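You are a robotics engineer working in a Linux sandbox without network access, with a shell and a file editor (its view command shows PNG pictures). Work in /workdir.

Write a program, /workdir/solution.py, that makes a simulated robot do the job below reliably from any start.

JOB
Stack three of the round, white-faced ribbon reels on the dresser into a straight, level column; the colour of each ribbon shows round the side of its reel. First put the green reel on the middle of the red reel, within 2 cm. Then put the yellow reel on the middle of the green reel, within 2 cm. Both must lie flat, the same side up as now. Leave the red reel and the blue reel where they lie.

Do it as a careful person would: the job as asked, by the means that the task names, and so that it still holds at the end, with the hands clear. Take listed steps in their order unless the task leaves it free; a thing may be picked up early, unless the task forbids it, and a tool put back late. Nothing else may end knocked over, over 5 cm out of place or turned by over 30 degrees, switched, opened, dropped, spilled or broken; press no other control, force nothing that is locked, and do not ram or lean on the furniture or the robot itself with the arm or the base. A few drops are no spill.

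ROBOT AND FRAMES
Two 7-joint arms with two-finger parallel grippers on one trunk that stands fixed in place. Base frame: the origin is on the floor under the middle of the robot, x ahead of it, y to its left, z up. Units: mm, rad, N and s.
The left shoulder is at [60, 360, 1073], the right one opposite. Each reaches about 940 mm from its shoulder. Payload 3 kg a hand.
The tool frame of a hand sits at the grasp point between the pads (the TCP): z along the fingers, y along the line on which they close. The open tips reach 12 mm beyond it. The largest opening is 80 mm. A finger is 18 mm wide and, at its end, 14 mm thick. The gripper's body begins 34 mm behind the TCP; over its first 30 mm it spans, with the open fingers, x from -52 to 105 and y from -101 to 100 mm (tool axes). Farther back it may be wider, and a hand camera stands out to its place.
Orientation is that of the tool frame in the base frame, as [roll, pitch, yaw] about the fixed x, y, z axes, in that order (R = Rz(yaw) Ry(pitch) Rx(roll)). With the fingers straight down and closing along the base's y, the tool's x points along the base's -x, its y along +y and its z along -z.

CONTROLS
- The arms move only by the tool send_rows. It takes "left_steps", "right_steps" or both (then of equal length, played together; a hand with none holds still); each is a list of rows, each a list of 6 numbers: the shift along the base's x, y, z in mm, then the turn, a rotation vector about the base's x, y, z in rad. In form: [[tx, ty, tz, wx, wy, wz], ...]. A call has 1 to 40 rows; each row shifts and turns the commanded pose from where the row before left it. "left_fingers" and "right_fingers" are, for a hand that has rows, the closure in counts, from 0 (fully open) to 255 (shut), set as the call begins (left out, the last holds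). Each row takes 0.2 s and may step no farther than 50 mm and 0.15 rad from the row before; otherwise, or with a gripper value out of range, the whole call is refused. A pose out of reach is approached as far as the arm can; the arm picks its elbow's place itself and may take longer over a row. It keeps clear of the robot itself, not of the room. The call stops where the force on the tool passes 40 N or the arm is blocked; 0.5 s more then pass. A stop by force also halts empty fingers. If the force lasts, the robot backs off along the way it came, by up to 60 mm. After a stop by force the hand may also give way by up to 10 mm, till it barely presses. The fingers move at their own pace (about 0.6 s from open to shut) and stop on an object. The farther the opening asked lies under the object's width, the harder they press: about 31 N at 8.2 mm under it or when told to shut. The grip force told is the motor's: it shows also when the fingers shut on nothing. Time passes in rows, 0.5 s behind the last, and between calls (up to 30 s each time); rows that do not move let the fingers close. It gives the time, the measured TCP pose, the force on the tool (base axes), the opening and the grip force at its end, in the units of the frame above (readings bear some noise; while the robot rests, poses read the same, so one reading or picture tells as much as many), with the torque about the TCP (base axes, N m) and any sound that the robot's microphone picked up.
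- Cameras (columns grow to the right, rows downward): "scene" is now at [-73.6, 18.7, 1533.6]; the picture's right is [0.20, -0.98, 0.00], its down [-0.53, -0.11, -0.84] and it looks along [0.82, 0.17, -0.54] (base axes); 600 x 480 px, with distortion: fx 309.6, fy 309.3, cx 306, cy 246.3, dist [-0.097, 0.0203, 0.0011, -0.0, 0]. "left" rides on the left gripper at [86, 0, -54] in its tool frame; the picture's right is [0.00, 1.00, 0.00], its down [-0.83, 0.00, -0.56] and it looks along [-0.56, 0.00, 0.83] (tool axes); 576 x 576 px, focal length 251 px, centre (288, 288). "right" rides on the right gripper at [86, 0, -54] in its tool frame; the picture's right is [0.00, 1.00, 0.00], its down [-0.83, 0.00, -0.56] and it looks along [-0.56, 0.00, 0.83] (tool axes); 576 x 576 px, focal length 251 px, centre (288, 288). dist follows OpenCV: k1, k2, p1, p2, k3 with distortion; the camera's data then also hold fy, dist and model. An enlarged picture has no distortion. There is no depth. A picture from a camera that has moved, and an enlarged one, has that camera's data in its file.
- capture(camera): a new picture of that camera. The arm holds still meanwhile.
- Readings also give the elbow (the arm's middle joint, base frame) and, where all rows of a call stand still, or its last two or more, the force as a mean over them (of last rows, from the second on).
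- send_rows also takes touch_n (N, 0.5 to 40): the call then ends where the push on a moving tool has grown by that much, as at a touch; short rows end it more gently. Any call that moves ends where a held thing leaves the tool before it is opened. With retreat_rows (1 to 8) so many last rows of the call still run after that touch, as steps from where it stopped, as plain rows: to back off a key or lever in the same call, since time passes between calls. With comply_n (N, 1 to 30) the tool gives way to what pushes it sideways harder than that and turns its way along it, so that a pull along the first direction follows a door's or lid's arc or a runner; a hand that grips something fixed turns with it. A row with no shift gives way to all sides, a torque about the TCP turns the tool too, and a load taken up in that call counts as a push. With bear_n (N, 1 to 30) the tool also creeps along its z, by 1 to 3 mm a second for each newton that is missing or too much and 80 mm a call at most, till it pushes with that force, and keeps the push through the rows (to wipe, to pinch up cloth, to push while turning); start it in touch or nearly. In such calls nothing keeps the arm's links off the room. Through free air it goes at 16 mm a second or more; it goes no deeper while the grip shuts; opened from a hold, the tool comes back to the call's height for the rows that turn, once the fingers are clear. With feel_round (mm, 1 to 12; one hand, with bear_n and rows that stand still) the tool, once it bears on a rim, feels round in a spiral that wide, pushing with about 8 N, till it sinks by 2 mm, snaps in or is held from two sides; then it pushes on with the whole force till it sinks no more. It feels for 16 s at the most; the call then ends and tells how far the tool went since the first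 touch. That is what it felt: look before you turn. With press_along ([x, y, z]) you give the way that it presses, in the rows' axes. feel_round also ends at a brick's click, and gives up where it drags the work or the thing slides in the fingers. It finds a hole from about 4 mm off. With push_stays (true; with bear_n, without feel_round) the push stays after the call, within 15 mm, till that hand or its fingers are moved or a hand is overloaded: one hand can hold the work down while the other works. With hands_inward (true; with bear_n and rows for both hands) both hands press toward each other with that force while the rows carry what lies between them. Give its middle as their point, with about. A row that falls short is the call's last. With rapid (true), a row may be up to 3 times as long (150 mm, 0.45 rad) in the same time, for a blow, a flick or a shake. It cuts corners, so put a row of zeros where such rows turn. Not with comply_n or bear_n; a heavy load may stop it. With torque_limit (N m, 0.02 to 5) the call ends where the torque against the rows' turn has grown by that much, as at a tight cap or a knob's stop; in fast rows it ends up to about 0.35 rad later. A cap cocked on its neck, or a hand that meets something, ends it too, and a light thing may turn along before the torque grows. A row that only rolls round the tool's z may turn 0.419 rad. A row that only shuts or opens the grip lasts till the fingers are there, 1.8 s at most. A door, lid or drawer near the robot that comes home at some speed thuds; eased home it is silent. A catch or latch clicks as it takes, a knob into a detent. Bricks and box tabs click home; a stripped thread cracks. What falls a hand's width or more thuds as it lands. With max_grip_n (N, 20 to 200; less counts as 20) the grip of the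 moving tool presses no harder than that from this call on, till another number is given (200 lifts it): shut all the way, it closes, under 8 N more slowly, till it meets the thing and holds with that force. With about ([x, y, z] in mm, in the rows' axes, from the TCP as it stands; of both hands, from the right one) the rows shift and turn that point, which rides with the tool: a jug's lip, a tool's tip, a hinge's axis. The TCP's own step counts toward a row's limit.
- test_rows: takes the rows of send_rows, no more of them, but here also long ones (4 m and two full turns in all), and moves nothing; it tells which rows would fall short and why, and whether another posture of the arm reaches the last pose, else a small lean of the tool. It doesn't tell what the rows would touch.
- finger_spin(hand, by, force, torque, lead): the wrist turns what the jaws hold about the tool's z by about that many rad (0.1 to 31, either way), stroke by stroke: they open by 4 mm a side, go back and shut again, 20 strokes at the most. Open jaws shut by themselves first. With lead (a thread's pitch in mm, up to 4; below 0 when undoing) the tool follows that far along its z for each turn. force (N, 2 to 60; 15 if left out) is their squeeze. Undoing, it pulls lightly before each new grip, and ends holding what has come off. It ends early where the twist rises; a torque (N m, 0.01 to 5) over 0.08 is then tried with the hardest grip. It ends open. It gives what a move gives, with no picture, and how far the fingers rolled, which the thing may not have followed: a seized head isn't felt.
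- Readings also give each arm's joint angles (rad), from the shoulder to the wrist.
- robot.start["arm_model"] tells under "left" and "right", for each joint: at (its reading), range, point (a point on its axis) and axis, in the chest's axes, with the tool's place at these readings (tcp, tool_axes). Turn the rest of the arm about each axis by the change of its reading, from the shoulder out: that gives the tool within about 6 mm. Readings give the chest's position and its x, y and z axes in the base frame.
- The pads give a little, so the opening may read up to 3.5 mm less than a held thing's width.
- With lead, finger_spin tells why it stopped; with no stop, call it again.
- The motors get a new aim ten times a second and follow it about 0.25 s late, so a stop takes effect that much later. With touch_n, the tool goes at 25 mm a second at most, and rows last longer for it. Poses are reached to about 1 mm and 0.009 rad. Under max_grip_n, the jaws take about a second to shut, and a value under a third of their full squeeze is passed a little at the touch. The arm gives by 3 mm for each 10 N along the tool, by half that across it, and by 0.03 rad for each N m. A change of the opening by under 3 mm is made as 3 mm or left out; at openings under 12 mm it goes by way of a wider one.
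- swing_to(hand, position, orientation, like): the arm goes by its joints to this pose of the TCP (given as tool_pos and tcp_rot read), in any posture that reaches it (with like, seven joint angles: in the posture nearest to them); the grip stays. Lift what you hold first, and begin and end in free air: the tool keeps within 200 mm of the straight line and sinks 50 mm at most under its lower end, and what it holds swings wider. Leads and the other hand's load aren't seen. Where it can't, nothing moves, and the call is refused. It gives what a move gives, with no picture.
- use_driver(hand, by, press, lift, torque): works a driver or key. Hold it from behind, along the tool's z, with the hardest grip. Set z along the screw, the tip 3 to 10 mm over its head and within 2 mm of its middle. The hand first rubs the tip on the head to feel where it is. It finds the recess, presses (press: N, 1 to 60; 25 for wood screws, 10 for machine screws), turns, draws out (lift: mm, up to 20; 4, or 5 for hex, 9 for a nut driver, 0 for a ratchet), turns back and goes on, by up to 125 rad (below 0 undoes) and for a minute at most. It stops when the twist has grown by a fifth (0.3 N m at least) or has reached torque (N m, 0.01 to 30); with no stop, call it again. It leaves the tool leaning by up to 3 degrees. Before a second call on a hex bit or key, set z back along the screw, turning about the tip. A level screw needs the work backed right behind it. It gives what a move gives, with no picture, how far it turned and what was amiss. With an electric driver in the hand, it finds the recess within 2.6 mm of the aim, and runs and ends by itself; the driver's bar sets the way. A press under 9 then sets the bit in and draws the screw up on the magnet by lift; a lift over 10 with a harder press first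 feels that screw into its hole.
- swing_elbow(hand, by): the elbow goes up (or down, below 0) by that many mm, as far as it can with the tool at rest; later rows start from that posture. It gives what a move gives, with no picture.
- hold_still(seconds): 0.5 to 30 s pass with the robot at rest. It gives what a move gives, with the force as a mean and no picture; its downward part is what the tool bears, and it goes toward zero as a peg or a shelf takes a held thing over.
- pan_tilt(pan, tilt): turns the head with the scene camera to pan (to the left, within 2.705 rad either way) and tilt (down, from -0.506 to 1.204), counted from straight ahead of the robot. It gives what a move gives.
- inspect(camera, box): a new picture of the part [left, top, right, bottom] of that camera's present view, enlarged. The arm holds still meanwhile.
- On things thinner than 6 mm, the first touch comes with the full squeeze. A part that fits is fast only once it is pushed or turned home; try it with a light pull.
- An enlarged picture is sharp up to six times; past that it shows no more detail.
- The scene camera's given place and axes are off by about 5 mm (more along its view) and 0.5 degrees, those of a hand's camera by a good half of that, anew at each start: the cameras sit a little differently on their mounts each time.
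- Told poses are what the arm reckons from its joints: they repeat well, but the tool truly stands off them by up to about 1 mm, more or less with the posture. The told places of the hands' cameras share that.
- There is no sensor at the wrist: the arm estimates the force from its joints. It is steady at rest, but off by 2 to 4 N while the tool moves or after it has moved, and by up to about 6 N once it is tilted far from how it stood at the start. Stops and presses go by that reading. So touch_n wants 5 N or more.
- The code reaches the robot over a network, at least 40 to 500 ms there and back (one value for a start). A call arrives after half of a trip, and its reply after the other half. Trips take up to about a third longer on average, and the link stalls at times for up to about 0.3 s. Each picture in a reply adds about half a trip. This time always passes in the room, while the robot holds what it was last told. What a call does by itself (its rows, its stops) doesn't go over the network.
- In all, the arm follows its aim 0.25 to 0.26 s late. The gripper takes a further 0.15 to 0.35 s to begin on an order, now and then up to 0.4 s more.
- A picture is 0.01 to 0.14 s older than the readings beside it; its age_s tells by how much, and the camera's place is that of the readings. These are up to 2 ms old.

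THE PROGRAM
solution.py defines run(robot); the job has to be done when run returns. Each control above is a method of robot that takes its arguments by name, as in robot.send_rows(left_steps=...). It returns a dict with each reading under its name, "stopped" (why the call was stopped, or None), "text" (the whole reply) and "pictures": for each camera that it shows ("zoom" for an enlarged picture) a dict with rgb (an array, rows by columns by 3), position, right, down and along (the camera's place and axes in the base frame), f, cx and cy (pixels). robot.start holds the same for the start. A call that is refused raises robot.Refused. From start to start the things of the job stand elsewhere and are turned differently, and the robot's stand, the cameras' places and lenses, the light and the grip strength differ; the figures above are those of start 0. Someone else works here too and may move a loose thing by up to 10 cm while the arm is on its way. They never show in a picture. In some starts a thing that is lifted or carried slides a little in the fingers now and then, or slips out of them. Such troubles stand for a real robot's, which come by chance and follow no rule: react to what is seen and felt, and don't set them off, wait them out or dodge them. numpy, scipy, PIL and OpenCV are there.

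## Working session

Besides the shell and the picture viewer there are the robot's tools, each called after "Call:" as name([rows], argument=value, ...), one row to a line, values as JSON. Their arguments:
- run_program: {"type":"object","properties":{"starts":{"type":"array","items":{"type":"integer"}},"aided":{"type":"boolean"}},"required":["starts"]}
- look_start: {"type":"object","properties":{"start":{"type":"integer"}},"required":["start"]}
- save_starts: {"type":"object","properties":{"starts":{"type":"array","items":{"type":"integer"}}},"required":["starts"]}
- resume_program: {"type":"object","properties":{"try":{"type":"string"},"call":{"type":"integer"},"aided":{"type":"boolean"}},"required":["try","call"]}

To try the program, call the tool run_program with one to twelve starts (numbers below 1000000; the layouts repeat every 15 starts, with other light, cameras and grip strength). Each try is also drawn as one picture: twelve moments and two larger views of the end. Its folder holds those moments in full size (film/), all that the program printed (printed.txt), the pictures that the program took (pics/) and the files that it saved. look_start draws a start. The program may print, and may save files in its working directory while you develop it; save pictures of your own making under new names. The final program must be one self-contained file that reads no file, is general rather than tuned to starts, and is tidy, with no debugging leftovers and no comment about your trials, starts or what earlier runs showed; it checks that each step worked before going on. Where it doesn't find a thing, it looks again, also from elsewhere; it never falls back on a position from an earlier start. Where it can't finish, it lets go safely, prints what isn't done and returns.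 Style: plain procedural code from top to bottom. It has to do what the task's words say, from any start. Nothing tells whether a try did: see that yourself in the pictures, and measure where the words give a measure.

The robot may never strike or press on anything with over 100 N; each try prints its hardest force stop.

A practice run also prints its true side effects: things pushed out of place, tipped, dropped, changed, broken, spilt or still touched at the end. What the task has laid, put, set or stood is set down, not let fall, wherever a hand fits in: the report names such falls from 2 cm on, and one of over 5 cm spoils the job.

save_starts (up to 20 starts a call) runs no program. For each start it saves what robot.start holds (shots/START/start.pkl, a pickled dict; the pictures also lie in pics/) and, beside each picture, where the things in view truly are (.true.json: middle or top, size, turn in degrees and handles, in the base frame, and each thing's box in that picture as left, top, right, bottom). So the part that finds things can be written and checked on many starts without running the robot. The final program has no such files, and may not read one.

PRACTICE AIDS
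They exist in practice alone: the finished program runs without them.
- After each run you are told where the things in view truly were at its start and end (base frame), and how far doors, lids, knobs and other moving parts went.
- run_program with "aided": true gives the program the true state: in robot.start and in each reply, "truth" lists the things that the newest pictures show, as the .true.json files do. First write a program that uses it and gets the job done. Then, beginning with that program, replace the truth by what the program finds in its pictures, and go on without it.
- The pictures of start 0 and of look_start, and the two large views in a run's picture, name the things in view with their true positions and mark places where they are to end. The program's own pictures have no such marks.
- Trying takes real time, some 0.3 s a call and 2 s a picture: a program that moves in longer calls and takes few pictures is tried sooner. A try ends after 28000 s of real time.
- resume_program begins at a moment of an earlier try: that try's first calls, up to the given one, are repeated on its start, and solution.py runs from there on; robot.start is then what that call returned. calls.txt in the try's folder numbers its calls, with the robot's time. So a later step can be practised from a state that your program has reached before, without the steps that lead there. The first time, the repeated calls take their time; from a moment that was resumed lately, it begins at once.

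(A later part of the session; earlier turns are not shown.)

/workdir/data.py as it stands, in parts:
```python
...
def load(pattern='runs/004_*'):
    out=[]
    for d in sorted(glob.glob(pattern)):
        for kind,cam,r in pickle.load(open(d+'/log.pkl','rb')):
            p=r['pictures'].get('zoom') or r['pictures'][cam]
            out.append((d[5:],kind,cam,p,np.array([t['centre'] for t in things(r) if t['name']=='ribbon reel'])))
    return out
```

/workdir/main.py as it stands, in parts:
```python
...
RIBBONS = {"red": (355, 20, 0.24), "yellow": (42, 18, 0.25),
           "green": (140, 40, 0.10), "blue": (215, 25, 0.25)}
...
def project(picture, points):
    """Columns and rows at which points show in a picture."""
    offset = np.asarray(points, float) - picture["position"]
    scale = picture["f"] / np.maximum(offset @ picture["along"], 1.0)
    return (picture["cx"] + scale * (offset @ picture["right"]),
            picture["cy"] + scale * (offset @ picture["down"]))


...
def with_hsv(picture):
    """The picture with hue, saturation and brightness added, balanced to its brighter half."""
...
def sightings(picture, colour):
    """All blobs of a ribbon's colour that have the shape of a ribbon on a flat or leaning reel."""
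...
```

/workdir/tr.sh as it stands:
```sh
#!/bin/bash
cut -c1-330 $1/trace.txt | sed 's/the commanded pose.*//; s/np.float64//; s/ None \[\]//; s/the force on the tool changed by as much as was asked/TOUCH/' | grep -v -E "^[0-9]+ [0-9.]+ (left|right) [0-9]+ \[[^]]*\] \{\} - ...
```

Call:
run_program(starts=[7,13,6,2], aided=true)

```text
start 7: the program ran to its end; ended at 349 s after 215 calls; force stops 0; side effects: none; picture: runs/010_start7/film.png
truly, at the start (base frame, mm): ribbon reel middle [826.0, 92.0, 869.0], turned -67.0 degrees; ribbon reel middle [807.0, -24.0, 869.0], turned -12.0 degrees; ribbon reel middle [915.0, -218.0, 869.0], turned -14.0 degrees; spare gift tag middle [770.0, -302.0, 861.0], turned -10.0 degrees; spare gift tag middle [774.0, -305.0, 862.0], turned 0.0 degrees; spare gift tag middle [778.0, -308.0, 864.0], turned -5.0 degrees; spare gift tag middle [770.0, -172.0, 861.0], turned -10.0 degrees; spare gift tag middle [774.0, -175.0, 862.0], turned 0.0 degrees; spare gift tag middle [778.0, -178.0, 864.0], turned -5.0 degrees
truly, at the end (base frame, mm): ribbon reel middle [812.0, -23.0, 887.0], turned -130.0 degrees; ribbon reel middle [812.0, -24.0, 869.0], turned -12.0 degrees; ribbon reel middle [813.0, -23.0, 905.0], turned -12.0 degrees; spare gift tag middle [770.0, -302.0, 861.0], turned -10.0 degrees; spare gift tag middle [774.0, -305.0, 862.0], turned 0.0 degrees; spare gift tag middle [778.0, -308.0, 864.0], turned -5.0 degrees; spare gift tag middle [774.0, -175.0, 862.0], turned 0.0 degrees; spare gift tag middle [778.0, -178.0, 864.0], turned -5.0 degrees; spare gift tag middle [770.0, -172.0, 861.0], turned -10.0 degrees; pencil middle [933.0, 116.0, 949.0], turned -29.0 degrees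; pen middle [936.0, 85.0, 935.0], turned 29.0 degrees
truly, parts that move: top left dresser drawer slides from 0 (shut) to 343 (open) mm: 0 at the start, 0 to 0 on the way, 0 at the end; second left dresser drawer slides from 0 (shut) to 343 (open) mm: 0 at the start, 0 to 0 on the way, 0 at the end; top right dresser drawer slides from 0 (shut) to 343 (open) mm: 0 at the start, 0 to 0 on the way, 0 at the end
stack: the green reel, with the left hand
DEV drop green 33 64
draw clear: the green reel, with the left hand
draw clear: the green reel, with the left hand
stack: the green reel, with the right hand
stack: the yellow reel, with the right hand
DEV drop yellow 48 -76
draw clear: the yellow reel, with the right hand
put aside: the green reel, with the left hand
draw clear: the yellow reel, with the right hand
stack: the green reel, with the left hand
stack: the yellow reel, with the right hand
done: the green reel lies on the red one, 0 mm off its middle
done: the yellow reel lies on the green one, 1 mm off its middle

start 13: the program ran to its end; ended at 207 s after 134 calls; force stops 0; side effects: ribbon3 tipped; picture: runs/010_start13/film.png
truly, at the start (base frame, mm): ribbon reel middle [833.0, 203.0, 869.0], turned -147.0 degrees; ribbon reel middle [650.0, 79.0, 869.0], turned -152.0 degrees; ribbon reel middle [862.0, -293.0, 869.0], turned -135.0 degrees; spare gift tag middle [720.0, -238.0, 861.0], turned -10.0 degrees; spare gift tag middle [724.0, -241.0, 862.0], turned 0.0 degrees; spare gift tag middle [728.0, -244.0, 864.0], turned -5.0 degrees; spare gift tag middle [720.0, -368.0, 861.0], turned -10.0 degrees; spare gift tag middle [724.0, -371.0, 862.0], turned 0.0 degrees; spare gift tag middle [728.0, -374.0, 864.0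], turned -5.0 degrees; ribbon reel middle [850.0, -378.0, 869.0], turned -90.0 degrees; top right dresser drawer middle [761.0, -274.0, 735.0], slid to 0.0 (shut 0.0, open 343.0); pencil middle [883.0, 116.0, 949.0], turned -29.0 degrees; pen middle [886.0, 85.0, 935.0], turned 29.0 degrees; marker pen middle [913.0, 117.0, 931.0], turned 17.0 degrees; ruler middle [970.0, -150.0, 861.0], turned -88.0 degrees; pen middle [909.0, 72.0, 935.0], turned 91.0 degrees
truly, at the end (base frame, mm): ribbon reel middle [653.0, 76.0, 887.0], turned -124.0 degrees; ribbon reel middle [652.0, 76.0, 869.0], turned -154.0 degrees; ribbon reel middle [653.0, 77.0, 905.0], turned 128.0 degrees; spare gift tag middle [720.0, -368.0, 861.0], turned -10.0 degrees; spare gift tag middle [724.0, -371.0, 862.0], turned 0.0 degrees; spare gift tag middle [728.0, -374.0, 864.0], turned -5.0 degrees; spare gift tag middle [724.0, -241.0, 862.0], turned 0.0 degrees; spare gift tag middle [720.0, -238.0, 861.0], turned -10.0 degrees; spare gift tag middle [728.0, -244.0, 864.0], turned -5.0 degrees; pencil middle [883.0, 116.0, 949.0], turned -29.0 degrees; pen middle [886.0, 85.0, 935.0], turned 29.0 degrees; ribbon reel middle [850.0, -378.0, 869.0], turned -90.0 degrees; marker pen middle [913.0, 117.0, 931.0], turned 17.0 degrees; pen middle [909.0, 72.0, 935.0], turned 91.0 degrees; pen middle [935.0, 114.0, 935.0], turned -152.0 degrees; pen pot middle [911.0, 100.0, 909.0], turned -90.0 degrees
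truly, parts that move: top right dresser drawer slides from 0 (shut) to 343 (open) mm: 0 at the start, 0 to 0 on the way, 0 at the end; top left dresser drawer slides from 0 (shut) to 343 (open) mm: 0 at the start, 0 to 0 on the way, 0 at the end; second left dresser drawer slides from 0 (shut) to 343 (open) mm: 0 at the start, 0 to 0 on the way, 0 at the end; second right dresser drawer slides from 0 (shut) to 343 (open) mm: 0 at the start, 0 to 0 on the way, 0 at the end
stack: the green reel, with the left hand
the green reel is not to be seen where it was
stack: the green reel, with the left hand
DEV drop green 48 20
draw clear: the green reel, with the right hand
stack: the green reel, with the right hand
stack: the yellow reel, with the right hand
DEV drop yellow 38 -62
stack: the yellow reel, with the right hand
done: the green reel lies on the red one, 1 mm off its middle
done: the yellow reel lies on the green one, 1 mm off its middle

start 6: the program ran to its end; ended at 150 s after 196 calls; force stops 0; side effects: none; picture: runs/010_start6/film.png
truly, at the start (base frame, mm): ribbon reel middle [629.0, 252.0, 869.0], turned -109.0 degrees; ribbon reel middle [749.0, 158.0, 869.0], turned 28.0 degrees; ribbon reel middle [844.0, -13.0, 869.0], turned 125.0 degrees; spare gift tag middle [728.0, -117.0, 864.0], turned -5.0 degrees; spare gift tag middle [724.0, -114.0, 862.0], turned 0.0 degrees; spare gift tag middle [720.0, -111.0, 861.0], turned -10.0 degrees; spare gift tag middle [728.0, 13.0, 864.0], turned -5.0 degrees; ribbon reel middle [850.0, -121.0, 869.0], turned -90.0 degrees; spare gift tag middle [724.0, 16.0, 862.0], turned 0.0 degrees; spare gift tag middle [720.0, 19.0, 861.0], turned -10.0 degrees; pen middle [886.0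, 135.0, 935.0], turned 29.0 degrees; pencil middle [883.0, 166.0, 949.0], turned -29.0 degrees; pen middle [909.0, 122.0, 935.0], turned 91.0 degrees; ruler middle [970.0, -100.0, 861.0], turned -88.0 degrees; top right dresser drawer middle [761.0, -224.0, 735.0], slid to 0.0 (shut 0.0, open 343.0); pencil middle [938.0, 134.0, 949.0], turned 150.0 degrees
truly, at the end (base frame, mm): ribbon reel middle [707.0, 164.0, 882.0], turned -103.0 degrees; ribbon reel middle [749.0, 158.0, 869.0], turned 28.0 degrees; ribbon reel middle [844.0, -13.0, 869.0], turned 125.0 degrees; pencil middle [883.0, 166.0, 949.0], turned -29.0 degrees; spare gift tag middle [720.0, 19.0, 861.0], turned -10.0 degrees; pen middle [886.0, 135.0, 935.0], turned 29.0 degrees; spare gift tag middle [724.0, 16.0, 862.0], turned 0.0 degrees; spare gift tag middle [728.0, 13.0, 864.0], turned -5.0 degrees; spare gift tag middle [728.0, -117.0, 864.0], turned -5.0 degrees; spare gift tag middle [724.0, -114.0, 862.0], turned 0.0 degrees; spare gift tag middle [720.0, -111.0, 861.0], turned -10.0 degrees; marker pen middle [913.0, 167.0, 931.0], turned 17.0 degrees; pen middle [909.0, 122.0, 935.0], turned 91.0 degrees; pen middle [935.0, 164.0, 935.0], turned -152.0 degrees; pencil middle [938.0, 134.0, 949.0], turned 150.0 degrees; pen pot middle [911.0, 150.0, 909.0], turned -90.0 degrees
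truly, parts that move: top right dresser drawer slides from 0 (shut) to 343 (open) mm: 0 at the start, 0 to 0 on the way, 0 at the end; top left dresser drawer slides from 0 (shut) to 343 (open) mm: 0 at the start, 0 to 0 on the way, 0 at the end; second left dresser drawer slides from 0 (shut) to 343 (open) mm: 0 at the start, 0 to 0 on the way, 0 at the end
stack: the green reel, with the left hand
the green reel is not to be seen where it was
stack: the green reel, with the left hand
the green reel is not to be seen where it was
draw clear: the green reel, with the left hand
stack: the green reel, with the left hand
the green reel is not to be seen where it was
stack: the green reel, with the left hand
DEV drop green 32 175
not done: could not find the red or the green reel

start 2: the program ran to its end; ended at 174 s after 133 calls; force stops 0; side effects: ribbon3 tipped; picture: runs/010_start2/film.png
truly, at the start (base frame, mm): ribbon reel middle [627.0, 175.0, 869.0], turned 0.0 degrees; ribbon reel middle [653.0, 56.0, 869.0], turned 41.0 degrees; ribbon reel middle [771.0, -35.0, 869.0], turned 176.0 degrees; spare gift tag middle [678.0, -161.0, 864.0], turned -5.0 degrees; spare gift tag middle [674.0, -158.0, 862.0], turned 0.0 degrees; spare gift tag middle [670.0, -155.0, 861.0], turned -10.0 degrees; spare gift tag middle [678.0, -31.0, 864.0], turned -5.0 degrees; spare gift tag middle [674.0, -28.0, 862.0], turned 0.0 degrees; spare gift tag middle [670.0, -25.0, 861.0], turned -10.0 degrees; ribbon reel middle [800.0, -165.0, 869.0], turned -90.0 degrees; pencil middle [833.0, 116.0, 949.0], turned -29.0 degrees; pen middle [836.0, 85.0, 935.0], turned 29.0 degrees; top right dresser drawer middle [711.0, -274.0, 735.0], slid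 to 0.0 (shut 0.0, open 343.0); marker pen middle [863.0, 117.0, 931.0], turned 17.0 degrees; ruler middle [920.0, -150.0, 861.0], turned -88.0 degrees; pen middle [859.0, 72.0, 935.0], turned 91.0 degrees
truly, at the end (base frame, mm): ribbon reel middle [676.0, 63.0, 887.0], turned -43.0 degrees; ribbon reel middle [683.0, 58.0, 869.0], turned 40.0 degrees; ribbon reel middle [702.0, 18.0, 890.0], turned 48.0 degrees; pencil middle [833.0, 116.0, 949.0], turned -29.0 degrees; spare gift tag middle [678.0, -161.0, 864.0], turned -5.0 degrees; spare gift tag middle [674.0, -158.0, 862.0], turned 0.0 degrees; spare gift tag middle [670.0, -155.0, 861.0], turned -10.0 degrees; pen middle [836.0, 85.0, 935.0], turned 29.0 degrees; marker pen middle [863.0, 117.0, 931.0], turned 17.0 degrees; pen middle [859.0, 72.0, 935.0], turned 91.0 degrees; pen middle [885.0, 114.0, 935.0], turned -152.0 degrees; spare gift tag middle [670.0, -25.0, 861.0], turned -10.0 degrees; pencil middle [888.0, 84.0, 949.0], turned 150.0 degrees; spare gift tag middle [674.0, -28.0, 862.0], turned 0.0 degrees; pen pot middle [861.0, 100.0, 909.0], turned -90.0 degrees; spare gift tag middle [678.0, -31.0, 864.0], turned -5.0 degrees
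truly, parts that move: top right dresser drawer slides from 0 (shut) to 343 (open) mm: 0 at the start, 0 to 0 on the way, 0 at the end; top left dresser drawer slides from 0 (shut) to 343 (open) mm: 0 at the start, 0 to 0 on the way, 0 at the end
stack: the green reel, with the left hand
DEV drop green 42 86
draw clear: the green reel, with the left hand
stack: the green reel, with the left hand
stack: the yellow reel, with the right hand
DEV drop yellow 39 -41
draw clear: the yellow reel, with the left hand
not done: could not find the yellow reel
```

```bash
cd /workdir && for s in 6 2; do echo == $s; ./tr.sh runs/010_start$s | cut -c1-260 | grep -v "fingers\|TOUCH"; done; grep -h "left.*-> \[5[67][0-9].*, 11[45]" runs/010_*/trace.txt | sed 's/.*elb//' | cut -c1-60 | sort | uniq | head -40 | tr '\n' ' '
```

```text
== 6
4 inspect scene [([629.0, 252.0, 869.0], 0), ([749.0, 158.0, 869.0], 0), ([844.0, -13.0, 869.0], 0)]
   # look_over_dresser ({'red': [749.2, 159.6, 868.3], 'yellow': [842.2, -12.3, 872.1], 'green': [636.1, 275.9, 854.9], 'blue': [847.1, -118.6, 871.6]}, 'tilt', {}, 'pot', None, 'table', (860.9474762269344), 'missing', [])
   # next_move ('stack', 'green', 'left', [-8.3, 18.0], ())
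   # look_closely {'green': None}
   # look_over_dresser ({'red': [749.2, 159.6, 868.4], 'yellow': [842.1, -12.5, 872.2], 'green': [636.1, 275.9, 854.9], 'blue': [847.1, -118.6, 871.7]}, 'tilt', {}, 'pot', array([912.        , 148.        , 860.94747623]), 'table', (860.9474762269344), 'missin
28 inspect scene [([629.0, 252.0, 869.0], 0), ([749.0, 158.0, 869.0], 0), ([844.0, -13.0, 869.0], 0), ([850.0, -121.0, 869.0], 0)]
   # look_over_dresser ({'red': [749.2, 159.6, 868.4], 'yellow': [842.1, -12.5, 872.2], 'green': [636.1, 275.9, 854.9], 'blue': [847.1, -118.6, 871.7]}, 'tilt', {}, 'pot', array([912.        , 148.        , 860.94747623]), 'table', (860.9474762269344), 'missin
38 inspect scene [([629.0, 252.0, 869.0], 0), ([749.0, 158.0, 869.0], 0), ([844.0, -13.0, 869.0], 0)]
   # look_over_dresser ({'red': [749.2, 159.6, 868.4], 'yellow': [842.1, -12.5, 872.2], 'green': [629.5, 273.3, 859.2], 'blue': [847.1, -118.6, 871.7]}, 'tilt', {}, 'pot', array([912.        , 148.        , 860.94747623]), 'table', (860.9474762269344), 'missin
   # next_move ('stack', 'green', 'left', [-8.7, 18.0], ())
   # look_closely {'green': None}
   # look_over_dresser ({'red': [749.1, 159.4, 869.0], 'yellow': [842.0, -12.6, 872.4], 'green': [629.5, 273.3, 859.2], 'blue': [846.5, -118.6, 872.1]}, 'tilt', {}, 'pot', array([912.        , 148.        , 860.94747623]), 'table', (860.9474762269344), 'missin
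63 inspect scene [([629.0, 252.0, 869.0], 0), ([749.0, 158.0, 869.0], 0), ([844.0, -13.0, 869.0], 0), ([850.0, -121.0, 869.0], 0)]
   # look_over_dresser ({'red': [749.1, 159.4, 869.0], 'yellow': [842.0, -12.6, 872.4], 'green': [629.5, 273.3, 859.2], 'blue': [846.5, -118.6, 872.1]}, 'tilt', {}, 'pot', array([912.        , 148.        , 860.94747623]), 'table', (860.9474762269344), 'missin
73 inspect scene [([629.0, 252.0, 869.0], 0), ([749.0, 158.0, 869.0], 0), ([844.0, -13.0, 869.0], 0)]
   # look_over_dresser ({'red': [749.1, 159.4, 869.0], 'yellow': [842.0, -12.6, 872.4], 'green': [629.6, 273.4, 858.9], 'blue': [846.5, -118.6, 872.1]}, 'tilt', {}, 'pot', array([912.        , 148.        , 860.94747623]), 'table', (860.9474762269344), 'missin
   # next_move ('draw clear', 'green', 'left', [-8.6, 18.0], (array([660.        , 210.        , 869.94747623]),))
85 67.9 left 36 [30.4, -63.4, 0.0] {'bear_n': 6, 'press_along': [0, 0, -1]} -> [657.5, 209.1, 892.5] F [-2.8, 1.9, 7.2] w 0.0 0.2 elb [248.0, 329.2, 1338.0]
91 inspect scene [([658.0, 188.0, 869.0], 0), ([749.0, 158.0, 869.0], 0), ([844.0, -13.0, 869.0], 0)]
   # look_over_dresser ({'red': [749.1, 159.5, 868.3], 'yellow': [841.9, -12.6, 872.1], 'green': [629.6, 273.4, 858.9], 'blue': [846.8, -118.7, 871.6]}, 'tilt', {}, 'pot', array([912.        , 148.        , 860.94747623]), 'table', (860.9474762269344), 'missin
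101 inspect scene [([658.0, 188.0, 869.0], 0), ([749.0, 158.0, 869.0], 0), ([844.0, -13.0, 869.0], 0), ([850.0, -121.0, 869.0], 0)]
   # look_over_dresser ({'red': [749.1, 159.5, 868.3], 'yellow': [841.9, -12.6, 872.1], 'green': [629.6, 273.4, 858.9], 'blue': [846.8, -118.7, 871.6]}, 'tilt', {}, 'pot', array([912.        , 148.        , 860.94747623]), 'table', (860.9474762269344), 'missin
111 inspect scene [([658.0, 188.0, 869.0], 0), ([749.0, 158.0, 869.0], 0), ([844.0, -13.0, 869.0], 0)]
   # look_over_dresser ({'red': [749.1, 159.5, 868.3], 'yellow': [841.9, -12.6, 872.1], 'green': [659.6, 208.4, 858.8], 'blue': [846.8, -118.7, 871.6]}, 'tilt', {}, 'pot', array([912.        , 148.        , 860.94747623]), 'table', (860.9474762269344), 'missin
   # next_move ('stack', 'green', 'left', [-14.2, 18.0], ())
   # look_closely {'green': None}
   # look_over_dresser ({'red': [749.8, 159.7, 868.1], 'yellow': [842.4, -12.7, 871.8], 'green': [659.6, 208.4, 858.8], 'blue': [847.4, -118.8, 871.3]}, 'tilt', {}, 'pot', array([912.        , 148.        , 860.94747623]), 'table', (860.9474762269344), 'missin
136 inspect scene [([658.0, 188.0, 869.0], 0), ([749.0, 158.0, 869.0], 0), ([844.0, -13.0, 869.0], 0), ([850.0, -121.0, 869.0], 0)]
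   # look_over_dresser ({'red': [749.8, 159.7, 868.1], 'yellow': [842.4, -12.7, 871.8], 'green': [659.6, 208.4, 858.8], 'blue': [847.4, -118.8, 871.3]}, 'tilt', {}, 'pot', array([912.        , 148.        , 860.94747623]), 'table', (860.9474762269344), 'missin
146 inspect scene [([658.0, 188.0, 869.0], 0), ([749.0, 158.0, 869.0], 0), ([844.0, -13.0, 869.0], 0)]
   # look_over_dresser ({'red': [749.8, 159.7, 868.1], 'yellow': [842.4, -12.7, 871.8], 'green': [659.6, 208.6, 858.8], 'blue': [847.4, -118.8, 871.3]}, 'tilt', {}, 'pot', array([912.        , 148.        , 860.94747623]), 'table', (860.9474762269344), 'missin
   # next_move ('stack', 'green', 'left', [-14.2, 18.0], ())
   # look_closely {'green': [656.7, 187.9, 872.5]}
168 inspect scene [([707.0, 164.0, 882.0], 27), ([749.0, 158.0, 869.0], 0), ([844.0, -13.0, 869.0], 0)]
   # look_over_dresser ({'red': [749.8, 159.7, 868.1], 'yellow': [842.3, -12.6, 871.9], 'green': [659.6, 208.6, 858.8], 'blue': [847.1, -118.7, 871.6]}, 'tilt', {}, 'pot', array([912.        , 148.        , 860.94747623]), 'table', (860.6061688550836), 'missin
178 inspect scene [([707.0, 164.0, 882.0], 27), ([749.0, 158.0, 869.0], 0), ([844.0, -13.0, 869.0], 0), ([850.0, -121.0, 869.0], 0)]
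   # look_over_dresser ({'red': [749.8, 159.7, 868.1], 'yellow': [842.3, -12.6, 871.9], 'green': [659.6, 208.6, 858.8], 'blue': [847.1, -118.7, 871.6]}, 'tilt', {}, 'pot', array([912.        , 148.        , 860.94747623]), 'table', (860.6061688550836), 'missin
188 inspect scene [([707.0, 164.0, 882.0], 27), ([749.0, 158.0, 869.0], 0), ([844.0, -13.0, 869.0], 0)]
   # look_over_dresser ({'red': [749.8, 159.7, 868.1], 'yellow': [842.3, -12.6, 871.9], 'green': [659.6, 208.6, 858.8], 'blue': [847.1, -118.7, 871.6]}, 'tilt', {}, 'pot', array([912.        , 148.        , 860.94747623]), 'table', (860.6061688550836), 'missin
== 2
4 inspect scene [([627.0, 175.0, 869.0], 0), ([653.0, 56.0, 869.0], 0), ([771.0, -35.0, 869.0], 0)]
   # look_over_dresser ({'red': [653.8, 55.4, 868.8], 'yellow': [772.6, -35.4, 868.1], 'green': [626.2, 176.9, 867.2], 'blue': [803.3, -166.4, 866.7]}, 'tilt', {}, 'pot', None, 'table', (858.6194282727811), 'missing', [])
   # next_move ('stack', 'green', 'left', [-17.9, 18.0], ())
   # look_closely {'green': [632.5, 170.7, 862.0]}
25 inspect scene [([657.0, 108.0, 879.0], 20), ([653.0, 56.0, 869.0], 0), ([771.0, -35.0, 869.0], 0)]
   # look_over_dresser ({'red': [653.2, 55.2, 868.2], 'yellow': [772.3, -35.4, 868.2], 'green': [657.4, 107.1, 879.4], 'blue': [803.3, -166.5, 866.9]}, 'tilt', {'green': [1.8, 21.7]}, 'pot', array([864.        , 100.        , 858.61942827]), 'table', (860.1061
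   # next_move ('draw clear', 'green', 'left', [-22.7, 18.0], (array([660.        , 150.        , 869.10616886]),))
36 54.5 left 22 [2.6, 42.9, 0.0] {'bear_n': 6, 'press_along': [0, 0, -1]} -> [659.1, 151.3, 892.1] F [-1.7, -2.6, 4.9] w 0.0 0.1 elb [272.8, 366.2, 1321.0]
42 inspect scene [([663.0, 131.0, 869.0], 0), ([655.0, 55.0, 869.0], 0), ([771.0, -35.0, 869.0], 0)]
   # look_over_dresser ({'red': [655.4, 55.1, 868.8], 'yellow': [772.6, -35.3, 868.2], 'green': [662.8, 130.9, 868.1], 'blue': [803.4, -166.2, 866.9]}, 'tilt', {}, 'pot', array([860.        , 104.        , 860.10616886]), 'table', (860.1061688550836), 'missing
   # next_move ('stack', 'green', 'left', [-60.8, 18.0], ())
   # look_closely {'green': [665.2, 124.0, 861.1]}
60 inspect left [([649.0, 58.0, 906.0], 0), ([655.0, 55.0, 869.0], 0), ([771.0, -35.0, 869.0], 0)]
   # look_closely {'green': [653.3, 53.8, 899.1], 'red': [658.1, 51.3, 862.9]}
67 inspect scene [([653.0, 55.0, 887.0], 0), ([655.0, 56.0, 869.0], 0), ([771.0, -35.0, 869.0], 0)]
   # look_over_dresser ({'red': [655.2, 54.8, 868.9], 'yellow': [772.3, -35.5, 868.4], 'green': [654.0, 54.8, 887.4], 'blue': [802.9, -166.5, 867.0]}, 'tilt', {}, 'pot', array([860.        , 104.        , 860.10616886]), 'table', (860.1061688550836), 'missing'
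   # next_move ('stack', 'yellow', 'right', [16.5, 18.0], ())
77 inspect right [([653.0, 55.0, 887.0], 0), ([655.0, 56.0, 869.0], 0), ([771.0, -35.0, 869.0], 0), ([800.0, -165.0, 869.0], 0)]
   # look_closely {'yellow': [768.1, -37.9, 871.8]}
88 inspect scene [([653.0, 55.0, 887.0], 0), ([655.0, 56.0, 869.0], 0), ([689.0, 23.0, 888.0], 49)]
   # look_over_dresser ({'red': [655.0, 54.9, 869.1], 'yellow': [689.1, 22.4, 889.4], 'green': [653.6, 54.9, 887.4], 'blue': [802.8, -166.4, 867.0]}, 'tilt', {'yellow': [35.6, -29.0]}, 'pot', array([860.        , 100.        , 860.10616886]), 'table', (860.306
   # next_move ('draw clear', 'yellow', 'left', [-36.3, 18.0], (array([750.        ,  30.        , 869.30616886]),))
99 148.7 left 31 [60.9, 7.6, 0.0] {'bear_n': 6, 'press_along': [0, 0, -1]} -> [754.8, 23.9, 876.1] F [-3.3, 0.9, 4.9] w 0.0 0.1 elb [332.9, 277.2, 1232.1]
105 inspect scene [([676.0, 63.0, 887.0], 0), ([683.0, 58.0, 869.0], 0), ([702.0, 18.0, 890.0], 90)]
   # look_over_dresser ({'red': [655.0, 54.9, 869.1], 'yellow': [689.1, 22.4, 889.4], 'green': [675.9, 62.2, 886.9], 'blue': [803.0, -166.2, 867.1]}, 'tilt', {'yellow': [35.6, -29.0]}, 'pot', array([864.        ,  96.        , 860.30616886]), 'table', (860.306
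115 inspect scene [([676.0, 63.0, 887.0], 0), ([683.0, 58.0, 869.0], 0), ([702.0, 18.0, 890.0], 90), ([800.0, -165.0, 869.0], 0)]
   # look_over_dresser ({'red': [655.0, 54.9, 869.1], 'yellow': [689.1, 22.4, 889.4], 'green': [675.9, 62.2, 886.9], 'blue': [803.0, -166.2, 867.1]}, 'tilt', {'yellow': [35.6, -29.0]}, 'pot', array([864.        ,  96.        , 860.30616886]), 'table', (860.306
   # look_over_dresser ({'red': [655.0, 54.9, 869.1], 'yellow': [689.1, 22.4, 889.4], 'green': [675.9, 62.2, 886.9], 'blue': [803.0, -166.2, 867.1]}, 'tilt', {'yellow': [35.6, -29.0]}, 'pot', array([864.        ,  96.        , 860.30616886]), 'table', (860.306
 [41.0, 290.9, 1392.0] None []  [44.0, 304.1, 1394.0] None []  [46.1, 322.1, 1397.0] None []  [46.9, 326.0, 1397.8] None []  [47.0, 330.9, 1398.0] None []  [47.2, 337.1, 1398.0] None []  [47.9, 338.9, 1398.8] None []  [48.0, 339.1, 1399.0] None []  [48.0, 340.0, 1399.1] None []  [48.2, 335.8, 1398.1] None []  [48.9, 340.0, 1399.0] None []  [49.1, 338.9, 1398.9] None []  [49.8, 345.9, 1399.2] None []  [49.9, 345.9, 1399.2] None []  [49.9, 346.1, 1398.9] None []  [50.0, 340.9, 1399.1] None []  [50.1, 343.9, 1399.0] None []  [50.1, 350.0, 1399.0] None []  [50.9, 340.0, 1399.3] None []  [51.0, 353.9, 1399.1] None []  [52.9, 354.0, 1399.1] None []  [52.9, 361.0, 1399.8] None []  [54.0, 355.0, 1400.1] None []  [54.0, 362.1, 1400.0] None []  [54.9, 366.0, 1399.0] None []  [59.0, 385.1, 1399.1] None [] 
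```

```bash
cd /workdir && cat > t7.py <<'EOF'
from main import *
import pickle,sys
np.set_printoptions(precision=1,suppress=True)
run,colour,T=sys.argv[1],sys.argv[2],np.array(eval(sys.argv[3]),float);lo,hi=int(sys.argv[4]),int(sys.argv[5])
L=pickle.load(open(f'runs/{run}/log.pkl','rb'))
A=[];B=[]
for n,cam,p,_ in L:
    if not lo<=n<=hi: continue
    p=with_hsv(p);u,v=project(p,T)
    if not(0<u<p['rgb'].shape[1] and 0<v<p['rgb'].shape[0]): continue
    w=60*p['f']/((T-p['position'])@p['along'])
    hue,spread,pal=RIBBONS[colour];h,s,b=cv2.split(p['hsv'])
    mask=((np.abs((h-hue+180)%360-180)<spread)&(s>pal)&(b>0.06)).astype('u1')*255
    f=lambda im:cv2.resize(cv2.getRectSubPix(im,(int(2*w),int(2*w)),(float(u),float(v))),(200,200),interpolation=cv2.INTER_CUBIC)
    im=f(p['rgb'][...,::-1].copy());A.append(np.clip(im*(200/np.median(im)),0,255).astype('u1'));B.append(f(cv2.cvtColor(mask,cv2.COLOR_GRAY2BGR)))
    e=T-p['position']
    print(n,cam,p['rgb'].shape[:2],'w %.0f elev %.0f'%(w,np.degrees(np.arcsin(-e[2]/np.linalg.norm(e)))),[(s['middle']-T,np.degrees(np.arcsin(s['axis'][:2])),round(float(s['match']),2)) for s in sightings(p,colour)])
rows=[]
for i in range(0,len(A),6):
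    for X in(A,B):
        r=X[i:i+6];rows.append(np.hstack(r+[r[0]*0]*(6-len(r))))
cv2.imwrite('m.png',np.vstack(rows))
EOF
python t7.py 010_start6 green "(629,252,869)" 0 45; grep "look_over" runs/010_start6/trace.txt | sed 's/.*missing//' | tr '\n' ' '
```

```text
4 scene (479, 600) w 72 elev 41 [(array([-12.3,  16.9,   1.9]), array([0., 0.]), 0.95)]
7 left (576, 576) w 76 elev 63 []
10 right (576, 576) w 63 elev 25 [(array([ 4.1, 10.7, -7.2]), array([0., 0.]), 0.97)]
14 left (576, 576) w 342 elev 34 [(array([-2. , -0.6,  3.8]), array([0., 0.]), 0.98)]
18 scene (479, 600) w 72 elev 41 [(array([-15.4,  15.3,   5.1]), array([0., 0.]), 0.93)]
21 left (576, 576) w 74 elev 63 []
24 right (576, 576) w 63 elev 25 [(array([ 3.5,  8.3, -6. ]), array([0., 0.]), 0.98)]
28 scene (479, 600) w 72 elev 41 [(array([-13.2,  16.3,   3. ]), array([0., 0.]), 0.92)]
31 left (576, 576) w 60 elev 52 [(array([ 10.4,   9.8, -19.5]), array([0., 0.]), 0.84)]
38 scene (479, 600) w 72 elev 41 [(array([-19.7,  13.6,   9.4]), array([0., 0.]), 0.93)]
41 left (576, 576) w 85 elev 76 []
44 right (576, 576) w 59 elev 21 [(array([ 0.4, 18.2, -8.8]), array([0., 0.]), 0.97)]
45 right (576, 576) w 36 elev 21 []
', []) ', ['green']) ', ['green']) ', []) ', ['green']) ', ['green']) ', []) ', ['green']) ', ['green']) ', []) ', ['green']) ', ['green']) ', []) ', ['red', 'green']) ', ['red', 'green']) ', ['red', 'green']) 
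```

View /workdir/m.png

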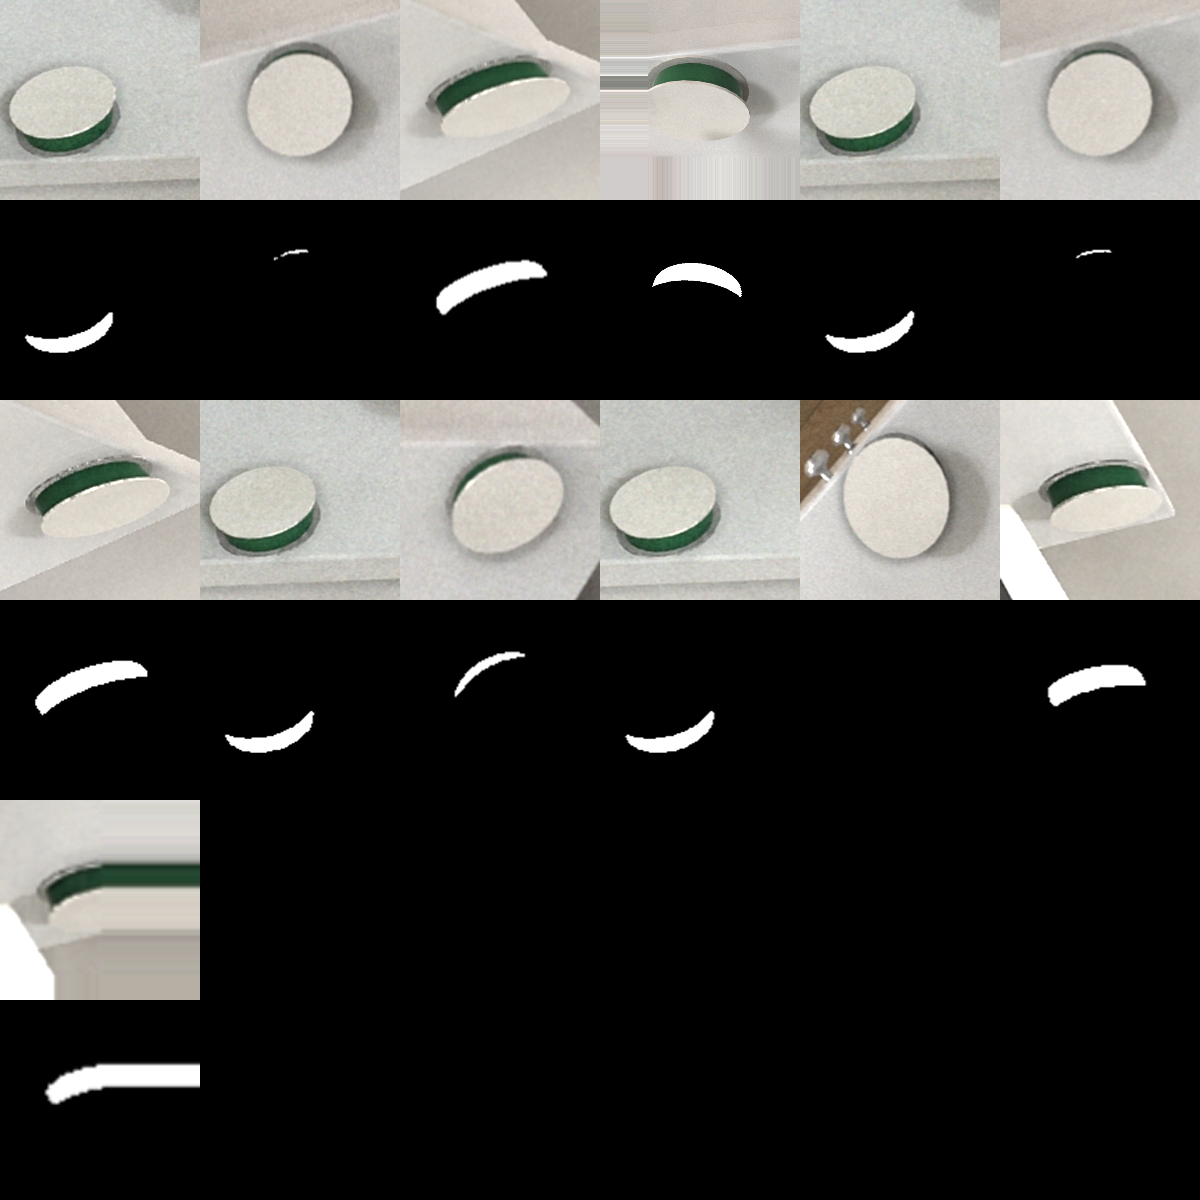

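```bash
cd /workdir && cat > t8.py <<'EOF'
from main import *
import pickle,glob
from multiprocessing import Pool
np.set_printoptions(precision=1,suppress=True,linewidth=150)
def job(f):
    out=[]
    L=pickle.load(open(f,'rb'))
    for n,cam,p,T in L:
        if not T or cam.startswith('raw'): continue
        p=with_hsv(p);C=np.array([t[0] for t in T])
        for c in ('red','green','yellow'):
            for s in sightings(p,c):
                e=s['middle']-p['position'];d=np.linalg.norm(e);u=e/d
                G=C-p['position'];D=np.linalg.norm(G,axis=1);ang=np.linalg.norm(np.cross(G,u),axis=1)
                i=ang.argmin()
                out.append((cam=='scene',D[i],ang[i],(d-D[i])/D[i]*100,s['match'],np.degrees(np.arcsin(-u[2])),T[i][1],np.degrees(np.arccos(min(1,s['axis'][2]))),['red','green','yellow'].index(c)))
    return out
if __name__=='__main__':
    F=glob.glob('runs/008_*/log.pkl')+glob.glob('runs/010_*/log.pkl')
    A=np.array(sum(Pool(8).map(job,F),[]));np.save('stats.npy',A)
    bad=A[:,2]>30
    print('false',bad.sum(),'of',len(A),'match pct',np.percentile(A[bad,4],[50,90,100])*100 if bad.any() else '')
    A=A[~bad]
    def st(name,m):
        if m.sum(): print(name,m.sum(),'across',np.percentile(A[m,2],[50,90,100]),'along% mean',A[m,3].mean().round(1),'abs',np.percentile(abs(A[m,3]),[50,90,98,100]))
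    for lo,hi in((.7,.8),(.8,.88),(.88,.93),(.93,1.01)):
        q=(A[:,4]>=lo)&(A[:,4]<hi)
        st(f'scene m{lo}',q&(A[:,0]==1));st(f'hand far m{lo}',q&(A[:,0]==0)&(A[:,1]>220));st(f'hand near m{lo}',q&(A[:,0]==0)&(A[:,1]<=220))
    for lo,hi in((0,25),(25,35),(35,45),(45,55),(55,90)):
        st(f'hand far elev{lo}',(A[:,0]==0)&(A[:,1]>220)&(A[:,5]>=lo)&(A[:,5]<hi))
    print('false tilts',((A[:,6]<5)&(A[:,7]>5)).sum(),'missed tilts',((A[:,6]>12)&(A[:,7]<5)).sum(),'of',(A[:,6]>12).sum())
EOF
nproc; time python t8.py; python - <<'EOF'
import pickle,glob
for f in sorted(glob.glob('/workdir/shots/*/start.pkl'))[:15]:
    s=pickle.load(open(f,'rb'));print({k:(round(p['f']),'dist' in p) for k,p in s['pictures'].items()},end=' ')
EOF
```

```text
2
false 67 of 911 match pct [79.4 90.8 91.9]
hand far m0.7 7 across [3.1 5.4 7.3] along% mean 14.3 abs [12.  21.8 25.2 26. ]
hand near m0.7 4 across [25.7 27.6 28.3] along% mean 454.1 abs [447.8 773.3 879.2 905.7]
hand far m0.8 52 across [ 2.2  4.5 17. ] along% mean 7.9 abs [ 6.1 11.8 27.  72.3]
hand near m0.8 2 across [18.3 25.2 26.9] along% mean 561.0 abs [ 561.   984.6 1069.3 1090.5]
scene m0.88 11 across [ 6.9 19.8 20. ] along% mean -1.0 abs [1.2 1.8 2.4 2.6]
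hand far m0.88 142 across [ 3.2  6.8 12.8] along% mean 4.5 abs [ 3.9  6.9 25.6 36.4]
hand near m0.88 1 across [1.6 1.6 1.6] along% mean -2.8 abs [2.8 2.8 2.8 2.8]
scene m0.93 172 across [ 5.9 19.6 20.3] along% mean -1.0 abs [1.2 2.5 3.9 4.9]
hand far m0.93 378 across [2.3 6.2 8.7] along% mean 1.9 abs [ 1.8  4.3  6.  27.9]
hand near m0.93 75 across [ 2.2  3.8 20.1] along% mean 4.1 abs [  1.4   3.6   7.6 274.1]
hand far elev0 110 across [2.4 7.7 8.2] along% mean 2.8 abs [ 2.6  6.1  7.7 10.7]
hand far elev25 358 across [ 2.3  5.3 17. ] along% mean 3.3 abs [ 2.6  5.5 25.3 72.3]
hand far elev35 55 across [3.3 6.5 7. ] along% mean 3.9 abs [ 2.3 10.9 12.2 19. ]
hand far elev45 56 across [2.5 6.6 6.8] along% mean 2.9 abs [ 3.   6.1 11.4 13.4]
false tilts 9 missed tilts 11 of 53
{'scene': (310, True), 'right': (251, False), 'left': (251, False)} {'scene': (291, True), 'right': (251, False), 'left': (251, False)} {'scene': (320, True), 'right': (251, False), 'left': (251, False)} {'scene': (358, True), 'right': (251, False), 'left': (251, False)} {'scene': (314, True), 'right': (251, False), 'left': (251, False)} {'scene': (276, True), 'right': (251, False), 'left': (251, False)} {'scene': (275, True), 'right': (251, False), 'left': (251, False)} {'scene': (282, True), 'right': (251, False), 'left': (251, False)} {'scene': (264, True), 'right': (251, False), 'left': (251, False)} {'scene': (266, True), 'right': (251, False), 'left': (251, False)} {'scene': (320, True), 'right': (251, False), 'left': (251, False)} {'scene': (289, True), 'right': (251, False), 'left': (251, False)} {'scene': (336, True), 'right': (251, False), 'left': (251, False)} {'scene': (351, True), 'right': (251, False), 'left': (251, False)} {'scene': (326, True), 'right': (251, False), 'left': (251, False)}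 
real	0m48.897s
user	1m30.640s
sys	0m1.426s
```

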